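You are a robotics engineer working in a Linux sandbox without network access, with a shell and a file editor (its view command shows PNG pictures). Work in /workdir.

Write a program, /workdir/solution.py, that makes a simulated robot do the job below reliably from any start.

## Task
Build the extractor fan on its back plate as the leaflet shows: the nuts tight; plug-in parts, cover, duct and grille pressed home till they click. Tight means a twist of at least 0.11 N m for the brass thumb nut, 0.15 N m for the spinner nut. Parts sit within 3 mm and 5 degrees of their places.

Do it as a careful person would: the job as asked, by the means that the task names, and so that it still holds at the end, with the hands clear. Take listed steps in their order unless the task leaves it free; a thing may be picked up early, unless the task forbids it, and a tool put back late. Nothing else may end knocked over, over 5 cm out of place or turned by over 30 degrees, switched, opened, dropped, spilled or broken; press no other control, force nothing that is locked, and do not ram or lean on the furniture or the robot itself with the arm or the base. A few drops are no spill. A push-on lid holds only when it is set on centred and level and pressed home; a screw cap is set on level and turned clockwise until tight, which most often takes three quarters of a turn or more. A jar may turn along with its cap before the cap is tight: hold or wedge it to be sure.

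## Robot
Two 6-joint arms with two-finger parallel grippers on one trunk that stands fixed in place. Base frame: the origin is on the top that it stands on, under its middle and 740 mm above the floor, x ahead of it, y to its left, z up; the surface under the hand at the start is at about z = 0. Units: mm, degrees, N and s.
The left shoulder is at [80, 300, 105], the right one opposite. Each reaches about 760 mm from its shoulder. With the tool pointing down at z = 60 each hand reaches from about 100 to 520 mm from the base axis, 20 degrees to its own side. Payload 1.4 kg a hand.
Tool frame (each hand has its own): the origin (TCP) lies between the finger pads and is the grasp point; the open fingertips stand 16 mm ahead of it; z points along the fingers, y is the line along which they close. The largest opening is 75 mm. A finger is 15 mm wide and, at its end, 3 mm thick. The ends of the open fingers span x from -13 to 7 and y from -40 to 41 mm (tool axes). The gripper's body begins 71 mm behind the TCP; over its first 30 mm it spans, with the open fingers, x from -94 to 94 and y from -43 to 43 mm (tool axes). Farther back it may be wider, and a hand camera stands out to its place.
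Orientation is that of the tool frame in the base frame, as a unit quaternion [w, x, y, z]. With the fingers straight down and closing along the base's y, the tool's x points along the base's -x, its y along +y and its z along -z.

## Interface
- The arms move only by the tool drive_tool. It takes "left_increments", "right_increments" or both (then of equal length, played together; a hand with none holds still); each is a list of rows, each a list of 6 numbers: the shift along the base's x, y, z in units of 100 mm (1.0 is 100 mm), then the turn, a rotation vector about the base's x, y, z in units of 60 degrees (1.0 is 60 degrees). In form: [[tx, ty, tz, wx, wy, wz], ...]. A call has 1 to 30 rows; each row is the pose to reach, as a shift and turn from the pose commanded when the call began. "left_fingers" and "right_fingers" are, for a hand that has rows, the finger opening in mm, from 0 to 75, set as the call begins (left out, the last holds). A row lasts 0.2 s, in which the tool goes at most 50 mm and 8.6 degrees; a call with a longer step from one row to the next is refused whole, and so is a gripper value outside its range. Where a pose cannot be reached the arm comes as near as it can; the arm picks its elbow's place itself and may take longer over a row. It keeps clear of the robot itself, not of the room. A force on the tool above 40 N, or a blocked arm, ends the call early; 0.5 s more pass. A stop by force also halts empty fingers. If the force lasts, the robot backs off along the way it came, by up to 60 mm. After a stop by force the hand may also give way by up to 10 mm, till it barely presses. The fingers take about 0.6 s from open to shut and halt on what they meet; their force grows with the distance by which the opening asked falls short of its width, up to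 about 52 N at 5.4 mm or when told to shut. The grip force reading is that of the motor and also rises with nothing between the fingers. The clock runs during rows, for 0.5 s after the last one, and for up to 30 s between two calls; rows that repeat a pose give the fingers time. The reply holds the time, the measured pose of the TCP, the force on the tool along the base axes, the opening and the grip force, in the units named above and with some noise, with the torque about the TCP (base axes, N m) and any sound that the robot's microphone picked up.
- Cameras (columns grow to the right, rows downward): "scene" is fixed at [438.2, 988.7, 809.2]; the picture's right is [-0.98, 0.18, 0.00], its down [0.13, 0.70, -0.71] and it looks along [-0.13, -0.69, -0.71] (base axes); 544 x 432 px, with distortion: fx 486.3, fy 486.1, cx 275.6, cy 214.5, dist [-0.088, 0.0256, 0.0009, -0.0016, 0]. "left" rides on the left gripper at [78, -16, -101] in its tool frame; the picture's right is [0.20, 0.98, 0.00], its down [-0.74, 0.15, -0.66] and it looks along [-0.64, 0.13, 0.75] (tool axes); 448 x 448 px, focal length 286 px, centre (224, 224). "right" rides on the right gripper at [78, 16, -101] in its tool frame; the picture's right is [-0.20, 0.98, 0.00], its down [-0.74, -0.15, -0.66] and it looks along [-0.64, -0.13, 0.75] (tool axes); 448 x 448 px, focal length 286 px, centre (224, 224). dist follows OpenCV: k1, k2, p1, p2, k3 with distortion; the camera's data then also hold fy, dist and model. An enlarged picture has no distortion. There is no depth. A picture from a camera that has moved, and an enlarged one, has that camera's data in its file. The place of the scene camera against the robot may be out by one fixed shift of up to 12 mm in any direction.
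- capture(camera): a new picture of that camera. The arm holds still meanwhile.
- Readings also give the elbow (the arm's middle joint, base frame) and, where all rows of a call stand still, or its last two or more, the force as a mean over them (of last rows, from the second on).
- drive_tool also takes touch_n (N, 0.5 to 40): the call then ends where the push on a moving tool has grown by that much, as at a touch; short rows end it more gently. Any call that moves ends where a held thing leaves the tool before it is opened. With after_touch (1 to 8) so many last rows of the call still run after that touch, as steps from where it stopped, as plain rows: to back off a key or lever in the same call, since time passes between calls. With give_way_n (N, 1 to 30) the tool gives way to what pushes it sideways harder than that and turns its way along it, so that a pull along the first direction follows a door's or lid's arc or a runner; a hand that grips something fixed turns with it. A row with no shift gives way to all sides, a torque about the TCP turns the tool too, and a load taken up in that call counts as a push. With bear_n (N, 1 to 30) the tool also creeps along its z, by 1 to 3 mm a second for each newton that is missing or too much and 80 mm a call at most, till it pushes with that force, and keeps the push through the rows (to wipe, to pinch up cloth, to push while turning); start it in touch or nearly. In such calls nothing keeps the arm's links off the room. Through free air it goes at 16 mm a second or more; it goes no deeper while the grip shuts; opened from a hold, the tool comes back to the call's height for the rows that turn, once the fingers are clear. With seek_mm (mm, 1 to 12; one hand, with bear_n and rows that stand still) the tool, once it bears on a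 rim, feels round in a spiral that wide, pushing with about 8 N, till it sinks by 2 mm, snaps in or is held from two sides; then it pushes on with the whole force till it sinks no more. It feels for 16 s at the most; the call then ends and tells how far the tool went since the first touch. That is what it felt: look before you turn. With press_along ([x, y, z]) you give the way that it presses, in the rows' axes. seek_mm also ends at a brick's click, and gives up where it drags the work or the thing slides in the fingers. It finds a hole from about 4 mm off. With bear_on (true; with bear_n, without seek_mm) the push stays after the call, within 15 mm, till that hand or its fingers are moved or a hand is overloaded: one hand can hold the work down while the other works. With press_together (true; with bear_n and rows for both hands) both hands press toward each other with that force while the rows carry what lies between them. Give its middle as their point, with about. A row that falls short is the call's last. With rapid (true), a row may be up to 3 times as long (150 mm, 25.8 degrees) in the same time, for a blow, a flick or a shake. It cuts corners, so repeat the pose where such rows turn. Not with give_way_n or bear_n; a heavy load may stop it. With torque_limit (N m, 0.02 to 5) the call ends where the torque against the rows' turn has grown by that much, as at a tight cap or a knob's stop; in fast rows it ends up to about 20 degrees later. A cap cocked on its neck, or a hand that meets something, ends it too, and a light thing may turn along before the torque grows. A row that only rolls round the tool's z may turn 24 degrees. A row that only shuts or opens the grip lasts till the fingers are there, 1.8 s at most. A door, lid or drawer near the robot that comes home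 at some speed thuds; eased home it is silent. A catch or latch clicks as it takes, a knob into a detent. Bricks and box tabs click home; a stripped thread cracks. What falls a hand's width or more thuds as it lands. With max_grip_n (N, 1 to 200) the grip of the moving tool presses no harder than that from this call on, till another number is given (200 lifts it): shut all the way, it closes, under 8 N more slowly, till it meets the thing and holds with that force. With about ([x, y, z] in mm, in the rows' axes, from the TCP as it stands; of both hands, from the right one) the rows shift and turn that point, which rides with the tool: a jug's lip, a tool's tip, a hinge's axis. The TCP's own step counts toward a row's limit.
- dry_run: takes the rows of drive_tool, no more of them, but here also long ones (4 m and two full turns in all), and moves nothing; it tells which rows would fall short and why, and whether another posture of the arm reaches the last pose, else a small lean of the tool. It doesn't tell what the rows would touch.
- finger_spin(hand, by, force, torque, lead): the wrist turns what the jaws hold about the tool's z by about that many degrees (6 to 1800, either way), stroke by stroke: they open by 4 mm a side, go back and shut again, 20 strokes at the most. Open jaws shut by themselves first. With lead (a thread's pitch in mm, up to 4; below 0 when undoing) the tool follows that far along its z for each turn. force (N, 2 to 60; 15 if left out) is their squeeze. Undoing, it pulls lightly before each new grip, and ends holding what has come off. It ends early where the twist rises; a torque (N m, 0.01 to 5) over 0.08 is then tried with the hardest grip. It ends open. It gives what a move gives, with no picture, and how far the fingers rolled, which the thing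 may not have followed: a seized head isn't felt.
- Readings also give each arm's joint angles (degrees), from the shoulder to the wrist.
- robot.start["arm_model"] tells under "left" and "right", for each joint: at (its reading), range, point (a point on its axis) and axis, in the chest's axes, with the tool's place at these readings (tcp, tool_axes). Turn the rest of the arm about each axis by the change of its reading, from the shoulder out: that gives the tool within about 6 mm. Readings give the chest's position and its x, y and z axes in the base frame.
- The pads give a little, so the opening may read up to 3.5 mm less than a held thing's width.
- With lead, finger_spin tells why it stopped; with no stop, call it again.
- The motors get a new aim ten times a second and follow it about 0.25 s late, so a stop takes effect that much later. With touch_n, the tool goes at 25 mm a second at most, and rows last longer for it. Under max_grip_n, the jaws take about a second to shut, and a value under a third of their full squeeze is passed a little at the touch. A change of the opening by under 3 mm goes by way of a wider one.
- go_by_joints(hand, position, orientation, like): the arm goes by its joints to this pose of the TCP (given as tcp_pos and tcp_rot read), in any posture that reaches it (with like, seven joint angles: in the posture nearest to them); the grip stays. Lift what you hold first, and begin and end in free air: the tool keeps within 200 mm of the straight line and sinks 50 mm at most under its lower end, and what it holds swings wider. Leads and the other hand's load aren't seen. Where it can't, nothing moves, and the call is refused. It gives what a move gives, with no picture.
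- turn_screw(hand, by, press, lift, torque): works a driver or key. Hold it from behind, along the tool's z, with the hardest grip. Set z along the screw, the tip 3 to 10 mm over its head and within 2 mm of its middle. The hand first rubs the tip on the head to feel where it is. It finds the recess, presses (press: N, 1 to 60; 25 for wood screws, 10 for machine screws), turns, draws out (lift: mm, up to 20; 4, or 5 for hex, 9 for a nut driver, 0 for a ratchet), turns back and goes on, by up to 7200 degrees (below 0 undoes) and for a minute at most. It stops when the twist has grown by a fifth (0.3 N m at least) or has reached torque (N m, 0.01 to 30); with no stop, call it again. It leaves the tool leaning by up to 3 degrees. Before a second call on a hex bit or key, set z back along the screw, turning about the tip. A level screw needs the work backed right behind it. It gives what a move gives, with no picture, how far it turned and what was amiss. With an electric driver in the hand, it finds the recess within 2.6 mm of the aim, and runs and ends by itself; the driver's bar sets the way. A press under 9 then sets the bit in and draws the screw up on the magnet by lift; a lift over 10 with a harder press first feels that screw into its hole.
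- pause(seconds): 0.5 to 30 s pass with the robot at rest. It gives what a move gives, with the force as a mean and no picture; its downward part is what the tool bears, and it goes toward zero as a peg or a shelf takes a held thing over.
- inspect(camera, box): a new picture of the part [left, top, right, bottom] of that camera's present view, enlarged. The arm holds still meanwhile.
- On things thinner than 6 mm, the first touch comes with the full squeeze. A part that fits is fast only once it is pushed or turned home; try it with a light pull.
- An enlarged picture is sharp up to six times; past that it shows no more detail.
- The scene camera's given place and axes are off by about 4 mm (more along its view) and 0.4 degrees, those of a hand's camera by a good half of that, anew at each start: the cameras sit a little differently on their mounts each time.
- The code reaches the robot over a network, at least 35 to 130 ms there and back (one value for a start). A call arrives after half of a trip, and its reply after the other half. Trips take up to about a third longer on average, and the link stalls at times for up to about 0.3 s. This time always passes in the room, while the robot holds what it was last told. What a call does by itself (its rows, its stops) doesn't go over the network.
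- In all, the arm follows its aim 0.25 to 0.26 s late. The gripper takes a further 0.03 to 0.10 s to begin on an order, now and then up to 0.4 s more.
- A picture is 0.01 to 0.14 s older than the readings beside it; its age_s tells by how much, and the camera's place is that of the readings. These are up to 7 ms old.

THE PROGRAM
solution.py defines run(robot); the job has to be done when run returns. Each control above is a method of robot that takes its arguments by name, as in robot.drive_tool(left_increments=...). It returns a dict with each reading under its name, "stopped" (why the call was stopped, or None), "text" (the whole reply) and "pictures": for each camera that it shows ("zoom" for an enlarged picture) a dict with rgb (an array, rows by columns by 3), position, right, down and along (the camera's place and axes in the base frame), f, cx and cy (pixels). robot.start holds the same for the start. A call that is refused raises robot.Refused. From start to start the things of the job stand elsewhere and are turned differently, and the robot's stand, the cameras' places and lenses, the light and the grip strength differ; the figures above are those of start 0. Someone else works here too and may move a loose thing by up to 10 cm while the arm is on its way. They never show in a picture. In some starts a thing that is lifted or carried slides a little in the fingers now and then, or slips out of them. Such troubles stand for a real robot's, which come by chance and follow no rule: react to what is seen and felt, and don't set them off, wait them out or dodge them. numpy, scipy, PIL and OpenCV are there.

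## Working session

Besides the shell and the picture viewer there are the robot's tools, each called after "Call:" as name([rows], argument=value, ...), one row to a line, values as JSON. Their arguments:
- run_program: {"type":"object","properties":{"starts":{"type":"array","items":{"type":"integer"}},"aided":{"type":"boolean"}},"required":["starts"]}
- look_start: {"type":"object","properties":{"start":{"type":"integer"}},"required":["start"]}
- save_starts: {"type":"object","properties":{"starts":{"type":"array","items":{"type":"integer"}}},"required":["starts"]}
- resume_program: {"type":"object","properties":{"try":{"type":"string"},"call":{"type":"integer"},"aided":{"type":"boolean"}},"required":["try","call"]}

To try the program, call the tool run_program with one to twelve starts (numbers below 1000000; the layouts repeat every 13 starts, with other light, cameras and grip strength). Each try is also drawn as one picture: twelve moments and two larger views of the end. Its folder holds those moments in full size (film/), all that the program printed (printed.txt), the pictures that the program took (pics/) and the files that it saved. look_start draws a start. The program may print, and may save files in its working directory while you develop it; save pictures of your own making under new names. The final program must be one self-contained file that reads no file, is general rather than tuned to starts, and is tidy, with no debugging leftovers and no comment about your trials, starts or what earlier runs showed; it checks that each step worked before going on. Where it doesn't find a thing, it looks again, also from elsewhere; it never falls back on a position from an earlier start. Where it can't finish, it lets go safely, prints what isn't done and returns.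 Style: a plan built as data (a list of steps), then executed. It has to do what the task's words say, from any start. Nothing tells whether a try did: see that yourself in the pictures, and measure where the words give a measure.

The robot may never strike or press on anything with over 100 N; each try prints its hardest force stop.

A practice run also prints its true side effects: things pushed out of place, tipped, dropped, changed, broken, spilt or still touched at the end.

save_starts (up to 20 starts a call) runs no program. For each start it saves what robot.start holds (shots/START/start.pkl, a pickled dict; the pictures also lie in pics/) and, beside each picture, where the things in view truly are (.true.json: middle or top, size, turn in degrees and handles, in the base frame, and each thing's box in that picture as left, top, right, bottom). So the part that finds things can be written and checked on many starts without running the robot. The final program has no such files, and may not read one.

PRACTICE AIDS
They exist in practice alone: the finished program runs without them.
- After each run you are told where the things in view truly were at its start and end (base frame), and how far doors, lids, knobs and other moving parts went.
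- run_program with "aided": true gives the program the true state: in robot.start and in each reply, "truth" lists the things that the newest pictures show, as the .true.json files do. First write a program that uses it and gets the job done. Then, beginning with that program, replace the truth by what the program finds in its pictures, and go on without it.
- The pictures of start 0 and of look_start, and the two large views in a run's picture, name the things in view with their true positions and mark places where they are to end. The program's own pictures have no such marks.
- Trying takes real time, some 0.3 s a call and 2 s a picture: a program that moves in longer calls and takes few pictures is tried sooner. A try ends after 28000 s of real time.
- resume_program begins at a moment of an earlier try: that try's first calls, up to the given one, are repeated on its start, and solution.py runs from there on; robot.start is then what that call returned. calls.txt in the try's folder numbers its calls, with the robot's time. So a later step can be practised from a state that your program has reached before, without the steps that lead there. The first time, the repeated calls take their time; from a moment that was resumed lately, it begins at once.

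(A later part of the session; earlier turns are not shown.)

View /tmp/d.png

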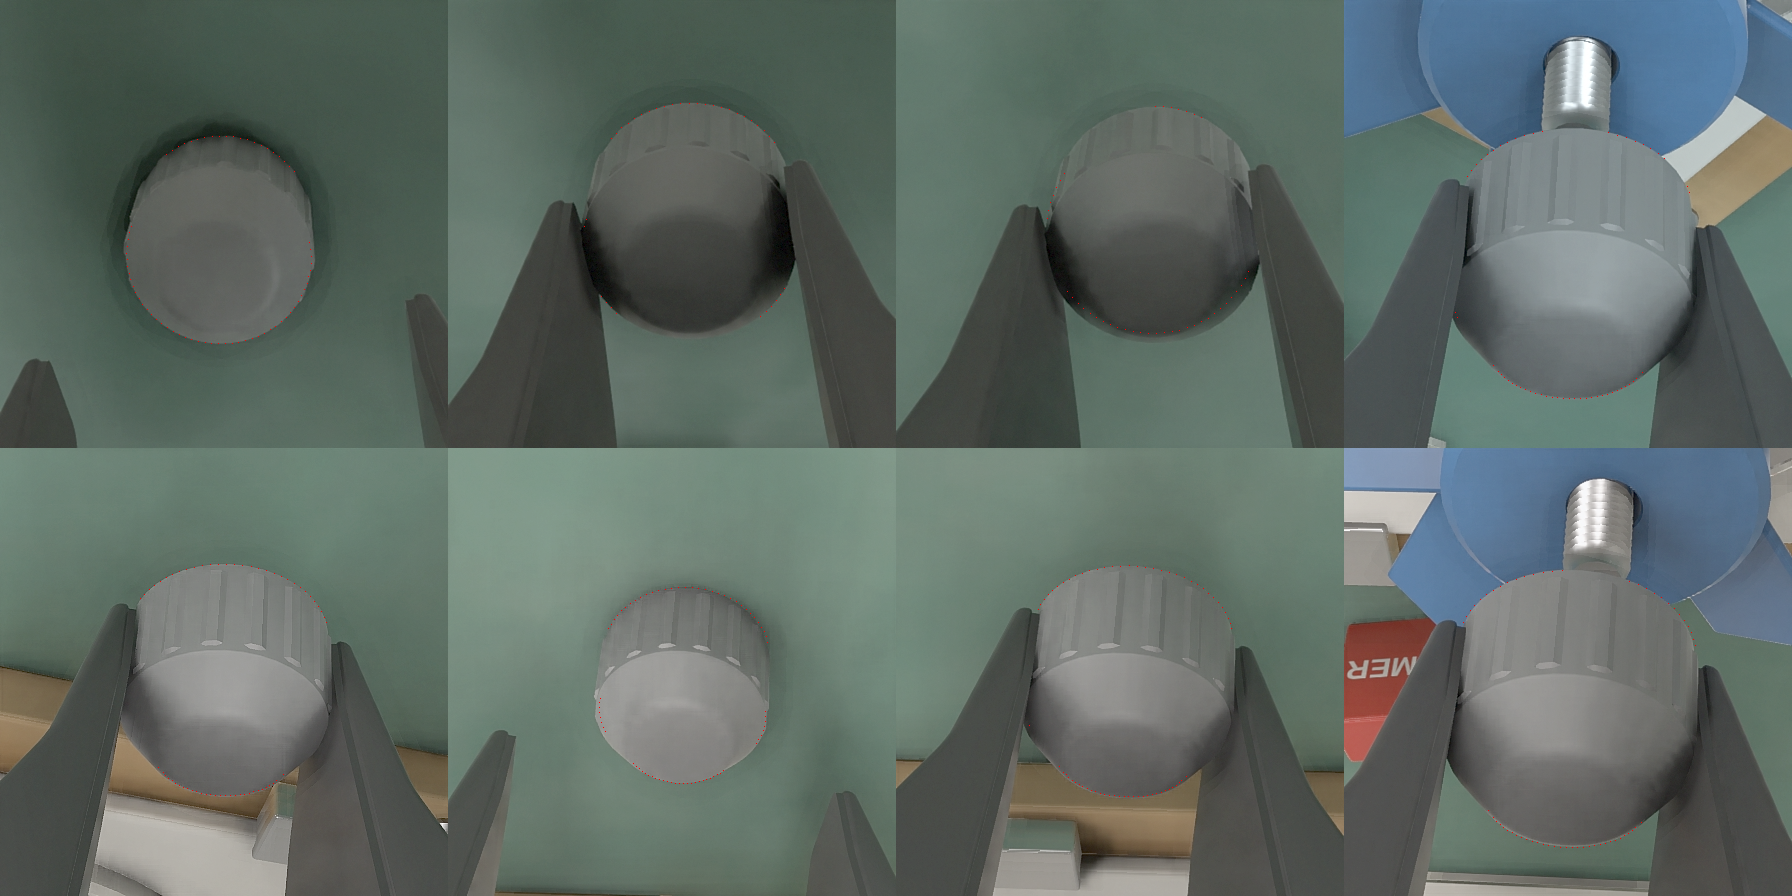

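```bash
cd /workdir; wc -l src/*.py; cat src/a_geometry.py src/b_solids.py src/c_models.py
```

```text
   112 src/a_geometry.py
   187 src/b_solids.py
    97 src/c_models.py
   221 src/d_vision.py
   277 src/e_arm.py
    80 src/f_gauge.py
   112 src/g_room.py
   124 src/h_grips.py
   101 src/i_bench.py
   343 src/j_survey.py
   176 src/k_handling.py
   271 src/l_fitting.py
    29 src/m_plan.py
  2130 total
"""Builds the extractor fan on its back plate, in the order of the leaflet.

Everything is found with the hand cameras, by fitting solid models to the edges in their pictures.
The back plate serves as the gauge that shows where the hands truly are.
Lengths are in mm, joint angles in degrees; a pose is a 4 x 4 matrix.
"""
from collections import deque
from contextlib import suppress
from dataclasses import dataclass, replace
from functools import cached_property, lru_cache
from itertools import islice, product

import cv2
import numpy as np
from scipy.spatial import ConvexHull
from scipy.spatial.transform import Rotation

# ---------------------------------------------------------------------------------------------- geometry

X, Y, Z = np.eye(3)
DOWN = np.diag([-1.0, 1.0, -1.0])


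def norm(v):
    return np.linalg.norm(v, axis=-1)


def unit(v):
    return v / np.maximum(norm(v), 1e-12)[..., None]


def turn(degrees):
    """The rotation matrix of a rotation vector given in degrees."""
    return cv2.Rodrigues(np.radians(np.asarray(degrees, float)))[0]


def turn_of(R):
    """The rotation vector, in degrees, of a rotation matrix or a pose."""
    return np.degrees(Rotation.from_matrix(R[..., :3, :3]).as_rotvec())


def pose(p=(0, 0, 0), R=None):
    T = np.eye(4)
    T[:3, 3] = p
    if R is not None:
        T[:3, :3] = R
    return T


def standing(x, y, yaw=0.0, z=0.0):
    return pose((x, y, z), turn(Z * yaw))


def inverse(T):
    return pose(-T[:3, 3] @ T[:3, :3], T[:3, :3].T)


def carry(T, points):
    return np.asarray(points, float) @ T[:3, :3].T + T[:3, 3]


def twist(step):
    """The pose of a shift and a rotation vector."""
    return pose(step[:3], turn(step[3:]))


def twist_of(T):
    return np.r_[T[:3, 3], turn_of(T)]


def shifted(T, by):
    return pose(T[:3, 3] + by, T[:3, :3])


def gap(A, B):
    """The shift and the turn, in base axes, that lead from pose A to pose B."""
    return np.r_[B[:3, 3] - A[:3, 3], turn_of(B[:3, :3] @ A[:3, :3].T)]


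def between(A, B, share):
    step = gap(A, B) * share
    return pose(A[:3, 3] + step[:3], turn(step[3:]) @ A[:3, :3])


def yaw_of(T):
    return np.degrees(np.arctan2(T[1, 0] - T[0, 1], T[0, 0] + T[1, 1]))


def tilt_of(T):
    return np.degrees(np.arccos(np.clip(T[2, 2], -1, 1)))


def wrap(angle, period=360.0):
    return (angle + period / 2) % period - period / 2


def heading(degrees):
    a = np.radians(degrees)
    return np.stack([np.cos(a), np.sin(a), np.zeros_like(a)], -1)


def adjust(misses, state, rounds=4):
    """The state at which the misses, given in standard deviations, are least; large ones count for less."""
    for round_number in range(rounds):
        miss = misses(state)
        J = np.stack([(misses(state + 1e-3 * d) - miss) / 1e-3 for d in np.eye(len(state))], 1)
        step, trust = np.zeros(len(state)), np.ones(len(miss))
        for _ in range(6 if round_number else 1):
            step = -np.linalg.solve(J.T @ (J * trust[:, None]) + 1e-6 * np.eye(len(state)), J.T @ (trust * miss))
            trust = 1 / (1 + ((miss + J @ step) / 4) ** 2)
        state = state + step
    return state


# ---------------------------------------------------------------------------------------------- solids

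def tone(rgb):
    """Colours on a log scale, where light, exposure and colour cast drop out of differences."""
    return np.log(np.asarray(rgb, np.float32) + 8.0)


class Solid:
    """A piece of a model: `edges` holds points on its edges, their directions and the two faces' normals."""

    def __init__(self, colour, side, bevel, edges, corners, traced):
        self.tones = np.array([tone(colour), tone(np.multiply(colour, 0.72) if side is None else side)])
        self.bevel, self.edges, self.corners, self.traced = bevel, edges, corners, traced

    def outline(self, eye):
        return self.edges


class Hull(Solid):
    """The convex hull of some points."""

    def __init__(self, points, colour, side=None, bevel=0.0, step=2.5, traced=True):
        points = np.asarray(points, float)
        hull = ConvexHull(points)
        _, first = np.unique(hull.equations.round(6) + 0.0, axis=0, return_index=True)
        self.planes = hull.equations[first]
        found = {}
        for i, triangle in enumerate(hull.simplices):
            for k, j in enumerate(hull.neighbors[i]):
                normals = hull.equations[[i, j], :3]
                if normals[0] @ normals[1] < 0.999:
                    found[tuple(sorted(np.delete(triangle, k)))] = normals
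        rows = []
        for (i, j), normals in sorted(found.items()):
            a, b = points[i], points[j]
            n = int((norm(b - a) - 2 * bevel) / step + 0.37)
            rows += [[a + (b - a) * (k + 1) / (n + 1), unit(b - a), *normals] for k in range(n)]
        super().__init__(colour, side, bevel, np.array(rows).reshape(-1, 4, 3), points, traced)

    def hit(self, eye, rays):
        """How far along each ray the solid begins, and the upward part of its normal there."""
        slope = rays @ self.planes[:, :3].T
        t = -(self.planes[:, :3] @ eye + self.planes[:, 3]) / np.where(abs(slope) < 1e-9, 1e-9, slope)
        entries = np.where(slope <= -1e-9, t, -np.inf)
        face = entries.argmax(1)
        near, far = entries.max(1), np.where(slope > -1e-9, t, np.inf).min(1)
        return np.where((near < far) & (near > 0), near, np.inf), self.planes[face, :3]

    def distance(self, points):
        return (points @ self.planes[:, :3].T + self.planes[:, 3]).max(-1)


class Round(Solid):
    """An upright cylinder or cone, with a bore if given."""

    def __init__(self, radius, z0, z1, colour, side=None, at=(0, 0), top_radius=None, bore=0.0, bevel=0.0,
                 step=1.5, traced=True):
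        self.at, self.z0, self.z1, self.bore, self.step = np.array([*at, 0.0]), z0, z1, bore, step
        self.radius = radius
        self.flare = 0.0 if top_radius is None else (top_radius - radius) / (z1 - z0)
        out = heading(np.linspace(0, 360, int(np.clip(6.3 * radius / step, 16, 90)), endpoint=False))
        wall = unit(out - self.flare * Z)
        rims = [(self.radius_at(z0), z0, -Z, wall), (self.radius_at(z1), z1, Z, wall)]
        if bore:
            rims += [(bore, z0, -Z, -out), (bore, z1, Z, -out)]
        edges = np.concatenate([np.stack([self.at + r * out + z * Z, np.cross(Z, out), 0 * out + face, other], 1)
                                for r, z, face, other in rims])
        super().__init__(colour, side, bevel, edges, edges[::2, 0], traced)

    def radius_at(self, z):
        return self.radius + self.flare * (z - self.z0)

    def outline(self, eye):
        """The rims, and the two lines along which the wall turns away from the eye."""
        to_eye = eye - self.at
        share = self.radius_at(eye[2]) / max(norm(to_eye[:2]), 1e-6)
        count = int((self.z1 - self.z0 - 2 * self.bevel) / self.step)
        if abs(share) >= 1 or count < 1:
            return self.edges
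        z = np.linspace(self.z0, self.z1, count + 2)[1:-1, None]
        rows = [self.edges]
        for sign in (-1, 1):
            out = heading(np.degrees(np.arctan2(to_eye[1], to_eye[0]) + sign * np.arccos(share)))
            wall, along = unit(out - self.flare * Z), unit(Z + self.flare * out)
            lean = 0.02 * np.cross(wall, along)
            rows.append(np.stack(np.broadcast_arrays(self.at + self.radius_at(z) * out + z * Z, along,
                                                     wall + lean, wall - lean), 1))
        return np.concatenate(rows)

    def hit(self, eye, rays):
        o = eye - self.at
        dz = np.where(abs(rays[:, 2]) < 1e-9, 1e-9, rays[:, 2])
        ends = np.sort(np.array([self.z0 - o[2], self.z1 - o[2]])[:, None] / dz, 0)

        def inside(radius, flare):
            a = rays[:, 0] ** 2 + rays[:, 1] ** 2 - (flare * dz) ** 2
            a = np.where(abs(a) < 1e-12, 1e-12, a)
            b = rays[:, :2] @ o[:2] - radius * flare * dz
            square = b * b - a * (o[:2] @ o[:2] - radius ** 2)
            root = np.sqrt(np.maximum(square, 0)) / abs(a)
            low, high = -b / a - root, -b / a + root
            widening = flare * dz > 0
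            return (np.where(a > 0, np.where(square > 0, low, np.inf), np.where(widening, high, -np.inf)),
                    np.where(a > 0, high, np.where(widening, np.inf, low)))

        low, high = inside(self.radius_at(o[2]), self.flare)
        near, far = np.maximum(low, ends[0]), np.minimum(high, ends[1])
        normal = np.where((ends[0] >= low)[:, None], -np.sign(dz)[:, None] * Z, unit(X - self.flare * Z))
        if self.bore:
            low, high = inside(self.bore, 0.0)
            hollow = (low < near) & (near < high)
            near, normal = np.where(hollow, high, near), np.where(hollow[:, None], X, normal)
        return np.where((near < far) & (near > 0), near, np.inf), normal

    def distance(self, points):
        r, z = norm(points[..., :2] - self.at[:2]), points[..., 2]
        outside = np.maximum((r - self.radius_at(z)) / np.hypot(1, self.flare), self.bore - r if self.bore else -r - 99)
        return np.maximum(outside, np.maximum(self.z0 - z, z - self.z1))


def block(xs, ys, zs, colour, place=np.eye(4), **options):
    return Hull(carry(place, [(x, y, z) for x in xs for y in ys for z in zs]), colour, **options)


class Model:
    """Some solids. The edges of the first few, as many as `fine` tells, are sampled closely."""

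    def __init__(self, solids, fine=0):
        self.solids, self.fine = solids, fine
        self.corners = np.concatenate([s.corners for s in solids])
        self.low, self.high = self.corners.min(0), self.corners.max(0)
        self.middle = (self.low + self.high) / 2
        self.reach = norm(self.corners - self.middle).max()

    def distance(self, points):
        return np.min([s.distance(points) for s in self.solids], 0)

    @cached_property
    def cloud(self):
        """Points all over the surface."""
        spacing = np.clip(self.reach / 7, 3, 10)
        grid = np.stack(np.meshgrid(*[np.linspace(a + 0.01, b - 0.01, int((b - a) / spacing) + 2)
                                      for a, b in zip(self.low, self.high)]), -1).reshape(-1, 3)
        depth = -self.distance(grid)
        points = np.concatenate([s.corners for s in self.solids] + [s.edges[:, 0] for s in self.solids]
                                + [grid[(depth > 0) & (depth < spacing / 2)]])
        sparse = points[np.unique(np.round(points / spacing * 1.5), axis=0, return_index=True)[1]]
        return np.concatenate([sparse] + [s.edges[::2, 0] for s in self.solids[:self.fine]])


@dataclass(eq=False)
class Body:
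    """A model at a pose. An unsure one only hides things: the edges next to it are not used."""
    model: Model
    T: np.ndarray
    unsure: bool = False

    def moved(self, by):
        return Body(self.model, by @ self.T, self.unsure)

    @property
    def middle(self):
        return carry(self.T, self.model.middle)


def cast(bodies, eye, rays):
    """For each ray the distance, the tone and the number of the first solid that it meets (-1: the table)."""
    depth = np.where(rays[:, 2] < -1e-6, -eye[2] / np.minimum(rays[:, 2], -1e-6), 1e5) + 0.5
    tones = np.tile(tone(TABLE), (len(rays), 1))
    which = np.full(len(rays), -1)
    first = 0
    for body in bodies:
        to_middle = body.middle - eye
        near = np.flatnonzero(to_middle @ to_middle - (rays @ to_middle) ** 2 < (body.model.reach + 1) ** 2)
        if len(near):
            R = body.T[:3, :3]
            own_eye, own_rays = (eye - body.T[:3, 3]) @ R, rays[near] @ R
            for k, solid in enumerate(body.model.solids):
                t, normal = solid.hit(own_eye, own_rays)
                met = t < depth[near]
                at = near[met]
                depth[at], which[at] = t[met], first + k
                tones[at] = np.nan if body.unsure else solid.tones[(abs(normal[met, 2]) < 0.5).astype(int)]
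        first += len(body.model.solids)
    return depth, tones, which


# ---------------------------------------------------------------------------------------------- models

TABLE, WHITE, WOOD, VENT = (58, 82, 68), (170, 168, 158), (135, 95, 55), (98, 98, 96)
RED, YELLOW, BLACK, BLUE = (135, 38, 35), (160, 118, 28), (30, 30, 30), (40, 70, 115)
BRASS, OLIVE, COPPER = (150, 115, 45), (66, 64, 24), (75, 42, 18)
STEEL, IRON, GREY = (92, 92, 90), (58, 58, 56), (115, 115, 112)

# The plate's frame lies on the table under the middle of the duct ring, with x toward the sockets.
DECK = 18.0
STUD_ANGLES = (90.0, 210.0, 330.0)
STUDS = 44 * heading(np.array(STUD_ANGLES))
STUD_TOP, RING_TOP, SOCKET_TOP, SOCKET_X = DECK + 25, DECK + 6, DECK + 6.3, 96.0


def plate_model():
    solids = [block((-92, 142), (-88, 88), (0, 12), WOOD, bevel=2, step=5),
              block((-73, 123), (-73, 73), (12, DECK), WHITE, bevel=2, step=5),
              Round(58.9, DECK, RING_TOP - 0.3, WHITE, bore=55.1, bevel=0.4),
              Round(12.3, DECK, SOCKET_TOP - 0.3, YELLOW, at=(SOCKET_X, 40), bore=9.45, bevel=0.3, step=2)]
    for k, half in zip(range(-2, 3), (16.0, 44.35, 53.0, 44.35, 16.0)):
        solids.append(block((-half, half), 21.04 * k + np.array([-9.3, 9.3]), (DECK - 1, DECK + 0.1), VENT,
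                            side=VENT, step=3))
    solids += [Round(3, DECK, STUD_TOP, STEEL, at=stud[:2], bevel=1.5) for stud in STUDS]
    for sign in (-1, 1):
        for y, a, b, colour in ((0, 14.5, 8.5, RED), (-40, 10.5, 9.5, BLACK)):
            for xs, ys in (((sign * a, sign * (a + 2.75)), (-b - 2.75, b + 2.75)),
                           ((-a, a), (sign * b, sign * (b + 2.75)))):
                solids.append(block(xs, ys, (DECK, SOCKET_TOP), colour, standing(SOCKET_X, y), bevel=0.5, step=2))
        solids.append(block((SOCKET_X - 18.5, SOCKET_X + 18.5), (sign * 56.5, sign * 59.5), (DECK, DECK + 4.6), WHITE,
                            bevel=0.5))
        solids += [block((x - 10, x + 10), (sign * 69, sign * 85.2), (12, DECK + 1.8), STEEL, bevel=0.8) for x in (-58, 55)]
    return Model(solids)


def motor_model():
    solids = [Round(21, 0, 15.3, STEEL, (60, 66, 60), bevel=0.5), Round(21.2, 15.3, 24.5, COPPER, COPPER),
              Round(21, 24.5, 30.8, IRON, (80, 80, 76), bevel=1.8), Round(8.8, 30.8, 35, IRON, IRON, bevel=0.5),
              Round(3.9, 35, 78, IRON, (80, 84, 78), bevel=1.2)]
    for angle, stud in zip(STUD_ANGLES, STUDS):
        solids += [Round(8.9, 8, 11, STEEL, at=stud[:2], bore=3.9, bevel=0.3, step=1),
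                   block((15, 39), (-7.1, 7.1), (8, 11), STEEL, standing(0, 0, angle), bevel=0.5)]
    return Model(solids)


def impeller_model():
    blades = [block((15, 53), (-12.8, 12.8), (-0.9, 0.9), BLUE, standing(0, 0, angle, 9.4) @ pose(R=turn(32 * X)),
                    side=BLUE, bevel=0.5) for angle in range(0, 360, 60)]
    return Model([Round(19.3, 0, 30, BLUE, bore=4.1, bevel=1)] + blades)


def grille_model():
    rings = [Round(25 + 8.54 * k, 7.8, 10.3, WHITE, bore=22.1 + 8.54 * k, step=4) for k in range(4)]
    return Model([Round(58.5, 0, 7.8, WHITE, bore=54.65, bevel=0.3), Round(62.5, 7.8, 10.3, WHITE, bore=54.65, bevel=0.3),
                  Round(17.3, 7.8, 24, WHITE, bevel=1)] + rings)


MODELS = {
    "grommet": Model([Round(8, 0, 10, BLACK, (20, 20, 20), bevel=0.6, step=1)]),
    "motor": motor_model(),
    "thumb nut": Model([Round(6.2, 0, 7, BRASS, OLIVE, bevel=0.4, step=1),
                        Round(8.45, 7, 22, BRASS, OLIVE, bore=3.2, bevel=0.5, step=1)]),
    "damp sensor": Model([block((-10, 10), (-9, 9), (0, 26), BLACK, bevel=1.3, step=1.3)]),
    "timer": Model([block((-14, 14), (-8, 8), (0, 30), RED, bevel=1, step=1.3)]),
    "capacitor": Model([Round(9, 0, 32, YELLOW, bevel=1.4, step=1), Round(7.45, 31, 32.1, VENT, VENT, step=1)]),
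    "cover": Model([block((-22, 22), (-63, 63), (0, 42), WHITE, bevel=2.3)]),
    "impeller": impeller_model(),
    "spinner nut": Model([Round(13, 0, 13, GREY, (70, 72, 70), bevel=0.5, step=1),
                          Round(13, 13, 20, GREY, GREY, top_radius=8, bevel=0.5, step=1)]),
    "duct": Model([Round(62.5, 0, 92, WHITE, bore=59.35, bevel=0.5)]),
    "grille": grille_model(),
}
PLATE = plate_model()
LEAFLET = Model([Hull([(x, y + back, z) for x in (-210, 210) for y, z in ((-96.5, 0), (55, 265)) for back in (0, 4)],
                      WHITE, WHITE, step=6), block((-210, 210), (-94, 96.5), (0, 3), WHITE, step=6)])
MAST = Model([Round(48, 0, 40, GREY), Round(36, 40, 110, BLACK),
              Hull([(x + dx, dy, z) for x, z in ((0, 100), (-110, 480)) for dx in (-26, 26) for dy in (-26, 26)], BLACK)])
ARM_FOOT = Model([block((-40, 40), (-102, 102), (0, 6), BLACK), Round(44, 6, 70, BLACK), Round(55, 70, 140, BLACK)])

# Sections through a finger, in the tool's frame: z, the x of its back, and its thickness.
FINGER = ((16, -5.5, 2.0), (0, -19.5, 4.8), (-12, -28, 7), (-48, -54, 22))
TIP = FINGER[0][0]


def finger_solids(opening):
    return [Hull([(x, sign * (opening / 2 + y), z) for z, back, thick in pair
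                  for x in (back, 7) for y in (0, thick)], BLACK, BLACK, bevel=0.5, step=1.5)
            for pair in zip(FINGER, FINGER[1:]) for sign in (-1, 1)]


@lru_cache(None)
def hand_model(opening):
    wide = opening / 2 + 25
    return Model(finger_solids(opening)
                 + [block((-60, 7), (sign * opening / 2, sign * wide), (-62, -48), BLACK, traced=False) for sign in (-1, 1)]
                 + [block((-94, -5), (-max(wide, 43), max(wide, 43)), (-101, -52), BLACK, traced=False)], fine=4)
```

```bash
cd /workdir; cat src/d_vision.py
```

```text
# ---------------------------------------------------------------------------------------------- vision

# Hues as the logs of red and of blue over green, less those of the table.
HUES = {"table": (0.0, 0.0), "grey": (0.31, 0.13), "red": (1.2, 0.12), "yellow": (0.5, -0.85), "wood": (0.64, -0.3),
        "blue": (-0.15, 0.58)}


class View:
    """A picture without distortion, and the pose of its camera as the robot reads it."""

    def __init__(self, picture):
        self.rgb = np.ascontiguousarray(picture["rgb"])
        self.size = np.array(self.rgb.shape[1::-1])
        self.f, self.centre = picture["f"], np.array([picture["cx"], picture["cy"]]) - 0.5
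        axes = np.array([picture["right"], picture["down"], picture["along"]], float).T
        self.read = pose(picture["position"], Rotation.from_matrix(axes).as_matrix())
        self.smooth = cv2.GaussianBlur(self.rgb.astype(np.float32), (0, 0), 0.7)

    def project(self, points):
        """Pixels of points in the camera's frame."""
        return points[..., :2] / np.maximum(points[..., 2:], 1.0) * self.f + self.centre

    def rays(self, pixels):
        flat = (np.asarray(pixels, float) - self.centre) / self.f
        return unit(np.concatenate([flat, np.ones_like(flat[..., :1])], -1))

    def holds(self, pixels, margin=0):
        return ((pixels >= margin) & (pixels <= self.size - 1 - margin)).all(-1)

    def sample(self, pixels, image=None):
        at = pixels.astype(np.float32).reshape(len(pixels), -1, 2)
        image = self.smooth if image is None else image
        values = cv2.remap(image, at[..., 0], at[..., 1], cv2.INTER_LINEAR, borderMode=cv2.BORDER_REPLICATE)
        return values.reshape(pixels.shape[:-1] + image.shape[2:])

    @cached_property
    def hues(self):
        """A mask for each hue, and one for black; the green table shows the colour cast and the light."""
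        tones = tone(self.smooth)
        chroma = tones[..., ::2] - tones[..., 1:2]
        green = (chroma[..., 0] < -0.18) & (chroma[..., 1] < 0.05) & (chroma[..., 1] > -0.5) & (tones[..., 1] > 3.7)
        table = np.median(chroma[green], 0) if green.mean() > 0.02 else tone(TABLE)[::2] - tone(TABLE)[1]
        nearest = np.argmin([norm(chroma - table - hue) for hue in HUES.values()], 0)
        bare = (nearest == 0).astype(np.float32) + 1e-4
        light = cv2.blur(tones[..., 1] * bare, (91, 91)) / cv2.blur(bare, (91, 91))
        black = (tones[..., 1] < light - 0.5) & (nearest < 2)
        return {"black": black} | {name: (nearest == k) & ~black for k, name in enumerate(HUES)}

    def spot(self, camera, pixels, z):
        """Where the rays through some pixels meet the level z."""
        rays = self.rays(pixels) @ camera[:3, :3].T
        return camera[:3, 3] + rays * ((z - camera[2, 3]) / np.minimum(rays[..., 2], -0.01))[..., None]


def patches(mask, least):
    """The pixels of each connected patch of a mask that has at least so many."""
    count, labels, stats, _ = cv2.connectedComponentsWithStats(mask.astype(np.uint8))
    return [np.argwhere(labels == k)[:, ::-1] for k in range(1, count) if stats[k, cv2.CC_STAT_AREA] >= least]


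def vivid(difference):
    """Weighs a difference of tones so that hue counts for more than brightness, which shadows change."""
    return difference - 0.6 * difference.mean(-1, keepdims=True)


@dataclass
class Edges:
    """Edge points that a view should show: their places, directions across them, and contrasts."""
    view: View
    points: np.ndarray
    across: np.ndarray
    contrast: np.ndarray
    weight: np.ndarray
    source: np.ndarray

    def pixels(self, camera):
        to_camera = inverse(camera)
        at = self.view.project(carry(to_camera, self.points))
        return at, unit(self.view.project(carry(to_camera, self.points + 0.1 * self.across)) - at)


def edge_points(body, eye):
    """Points on the outline and the creases of a body seen from eye, and the ways across them."""
    own_eye = carry(inverse(body.T), eye)
    parts = [(k, s.outline(own_eye)) for k, s in enumerate(body.model.solids) if s.traced]
    owner = np.concatenate([np.full(len(e), k) for k, e in parts])
    point, along, one, other = np.concatenate([e for _, e in parts]).transpose(1, 0, 2)
    bevel = np.array([s.bevel for s in body.model.solids])[owner, None]
    sight = unit(point - own_eye)
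    faces = ((one * sight).sum(1) < 0).astype(int) + ((other * sight).sum(1) < 0)
    across = unit(np.cross(along, sight))
    across *= np.where((across * (one + other)).sum(1) < 0, -1, 1)[:, None]
    core = point - bevel * (one + other) / (1 + (one * other).sum(1))[:, None]
    point = core + bevel * np.where((faces == 2)[:, None], unit(one + other), across)
    faces[abs((along * sight).sum(1)) > 0.97] = 0
    return carry(body.T, point), across @ body.T[:3, :3].T, faces, owner, bevel[:, 0]


def expected_edges(view, camera, targets, others):
    """The edges of the target bodies that are in plain sight from the camera's pose."""
    eye, rows, first = camera[:3, 3], [], 0
    for body in targets:
        point, across, faces, owner, bevel = edge_points(body, eye)
        rows.append((point, across, faces, owner + first, bevel))
        first += len(body.model.solids)
    point, across, faces, owner, bevel = map(np.concatenate, zip(*rows))
    local = carry(inverse(camera), point)
    source = np.flatnonzero((faces > 0) & (local[:, 2] > 20) & view.holds(view.project(local), 4))
    point, across, faces, owner, bevel = (a[source] for a in (point, across, faces, owner, bevel))
    distance = norm(point - eye)
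    aside = np.maximum(1.5 * distance / view.f, 0.3) + 0.45 * bevel
    rays = unit(np.concatenate([point + s * aside[:, None] * across for s in (-1, 1)]) - eye)
    depth, tones, which = (a.reshape(2, len(point), *a.shape[1:]) for a in cast(targets + others, eye, rays))
    contrast = np.nan_to_num(vivid(tones[1] - tones[0]))
    slack = 4 * aside + 1
    plain = ((which[0] == owner) & (depth > distance - slack).all(0) & (norm(contrast) > 0.12)
             & ((faces == 1) | (depth[1] < distance + slack)))
    weight = np.minimum(norm(contrast) / 0.4, 1) * np.where(faces == 2, 1 / (1.5 + 2 * bevel), 1)
    return Edges(view, point[plain], across[plain], unit(contrast[plain]), weight[plain], source[plain])


def edge_strength(change, contrast):
    """How much a change of tone looks like the contrast that is expected."""
    along = (change * contrast).sum(-1)
    return np.maximum(along, 0) * (along / np.maximum(norm(change), 1e-6)) ** 2


def trace(edges, camera, span):
    """Looks across each edge point, span pixels each way. Gives the pixels found and their clearness."""
    at, normal = edges.pixels(camera)
    steps = np.arange(-int(span) - 3, int(span) + 4)
    line = at[:, None] + steps[:, None] * normal[:, None]
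    sideways = normal[:, None, ::-1] * (1.2, -1.2)
    colours = sum(edges.view.sample(line + k * sideways) for k in (-1, 0, 1)) / 3
    tones = tone(colours)
    strength = edge_strength(vivid(tones[:, 2:] - tones[:, :-2]), edges.contrast[:, None])
    peak = (strength[:, 1:-1] >= strength[:, :-2]) & (strength[:, 1:-1] >= strength[:, 2:])
    merit = peak * np.sqrt(strength[:, 1:-1]) * np.exp(-0.7 * (steps[2:-2] / span) ** 2)
    best, row = merit[:, 1:-1].argmax(1) + 2, np.arange(len(at))
    slope = colours[:, 2:] - colours[:, :-2]
    rise = np.maximum((slope * unit(slope[row, best])[:, None]).sum(-1), 0) ** 2
    around = np.arange(-2, 3)
    rise = rise[row[:, None], best[:, None] + around]
    offset = steps[1:-1][best] + rise @ around / np.maximum(rise.sum(1), 1e-12)
    clear = np.clip((strength[row, best] - 0.02) / 0.06, 0, 1) * (merit[row, best - 1] > 0)
    return at + offset[:, None] * normal, normal, clear


def best_shift(edges, camera, span):
    """The shift of the picture, up to span pixels, at which the edges match best, and how well."""
    at, normal = edges.pixels(camera)
    pick = np.linspace(0, len(at) - 1, min(len(at), 160)).astype(int)
    step = max(1.0, span / 16)
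    grid = np.arange(-span, span + 0.1, step)
    shifts = np.stack(np.meshgrid(grid, grid), -1).reshape(-1, 2)
    tones = tone(cv2.GaussianBlur(edges.view.smooth, (0, 0), 0.5 * step))
    spots, reach = at[pick, None] + shifts, (step + 0.5) * normal[pick, None]
    change = vivid(edges.view.sample(spots + reach, tones) - edges.view.sample(spots - reach, tones))
    strength = np.minimum(edge_strength(change, edges.contrast[pick, None]), 0.2) / 0.2
    merit = edges.weight[pick] @ strength / edges.weight[pick].sum() * (1 - 0.1 * (norm(shifts) / span) ** 2)
    return shifts[merit.argmax()], merit.max()


def slid_across(view, camera, targets, others, point, span):
    """The move of some bodies across the line of sight to a point, by up to span mm, at which their edges match best."""
    edges, distance = expected_edges(view, camera, targets, others), norm(point - camera[:3, 3])
    if len(edges.points) < 12:
        return np.eye(4)
    pixel = view.project(carry(inverse(camera), point)) + best_shift(edges, camera, span * view.f / distance)[0]
    return pose(carry(camera, view.rays(pixel) * distance) - point)


@dataclass
class Fit:
    move: np.ndarray
    match: float
    count: int
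    spread: np.ndarray


def fit(views, camera, targets, others, frame, prior, spans):
    """Finds the move of the target bodies that lays their edges on those in the views.

    The move is sought as a twist of `frame` whose parts have the standard deviations `prior`; spans are the
    widths of the search (mm), round by round.
    """
    state, prior = np.zeros(6), np.asarray(prior, float)
    result = Fit(np.eye(4), 0.0, 0, prior)
    for span in spans:
        move = frame @ twist(state) @ inverse(frame)
        found = []
        for view in views:
            edges = expected_edges(view, camera, [b.moved(move) for b in targets], others)
            if len(edges.points):
                scale = view.f / np.median(norm(edges.points - camera[:3, 3]))
                reach = np.clip(span * scale, 2.5, 40)
                own = carry(inverse(move @ frame), edges.points)
                found.append((view, own, *trace(edges, camera, reach), edges.weight, reach, max(0.5, 0.12 * scale)))
        count = sum(len(f[1]) for f in found)
        if count < 12:
            return result
        weight, clear = (np.concatenate([f[k] for f in found]) for k in (5, 4))
        reach, noise = (np.concatenate([np.full(len(f[1]), f[k]) for f in found]) for k in (6, 7))

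        def misses(s):
            T = inverse(camera) @ frame @ twist(s)
            return np.concatenate([((view.project(carry(T, own)) - seen) * normal).sum(1)
                                   for view, own, seen, normal, *_ in found])

        for shrink in (1.0, 0.6, 0.35, 0.25):
            miss = misses(state)
            J = np.stack([(misses(state + 0.01 * d) - miss) / 0.01 for d in np.eye(6)], 1)
            width = np.maximum(reach * shrink, 1.5 * noise)
            trust = weight * clear / (1 + (miss / width) ** 2) ** 2 / (4 * noise ** 2)
            H = J.T @ (J * trust[:, None]) + np.diag(prior ** -2)
            state = state - np.linalg.solve(H, J.T @ (trust * miss) + state / prior ** 2)
        match = weight @ (clear * (abs(misses(state)) < 2.5 * noise)) / weight.sum()
        result = Fit(frame @ twist(state) @ inverse(frame), match, count, np.sqrt(np.diag(np.linalg.inv(H))))
    return result
```

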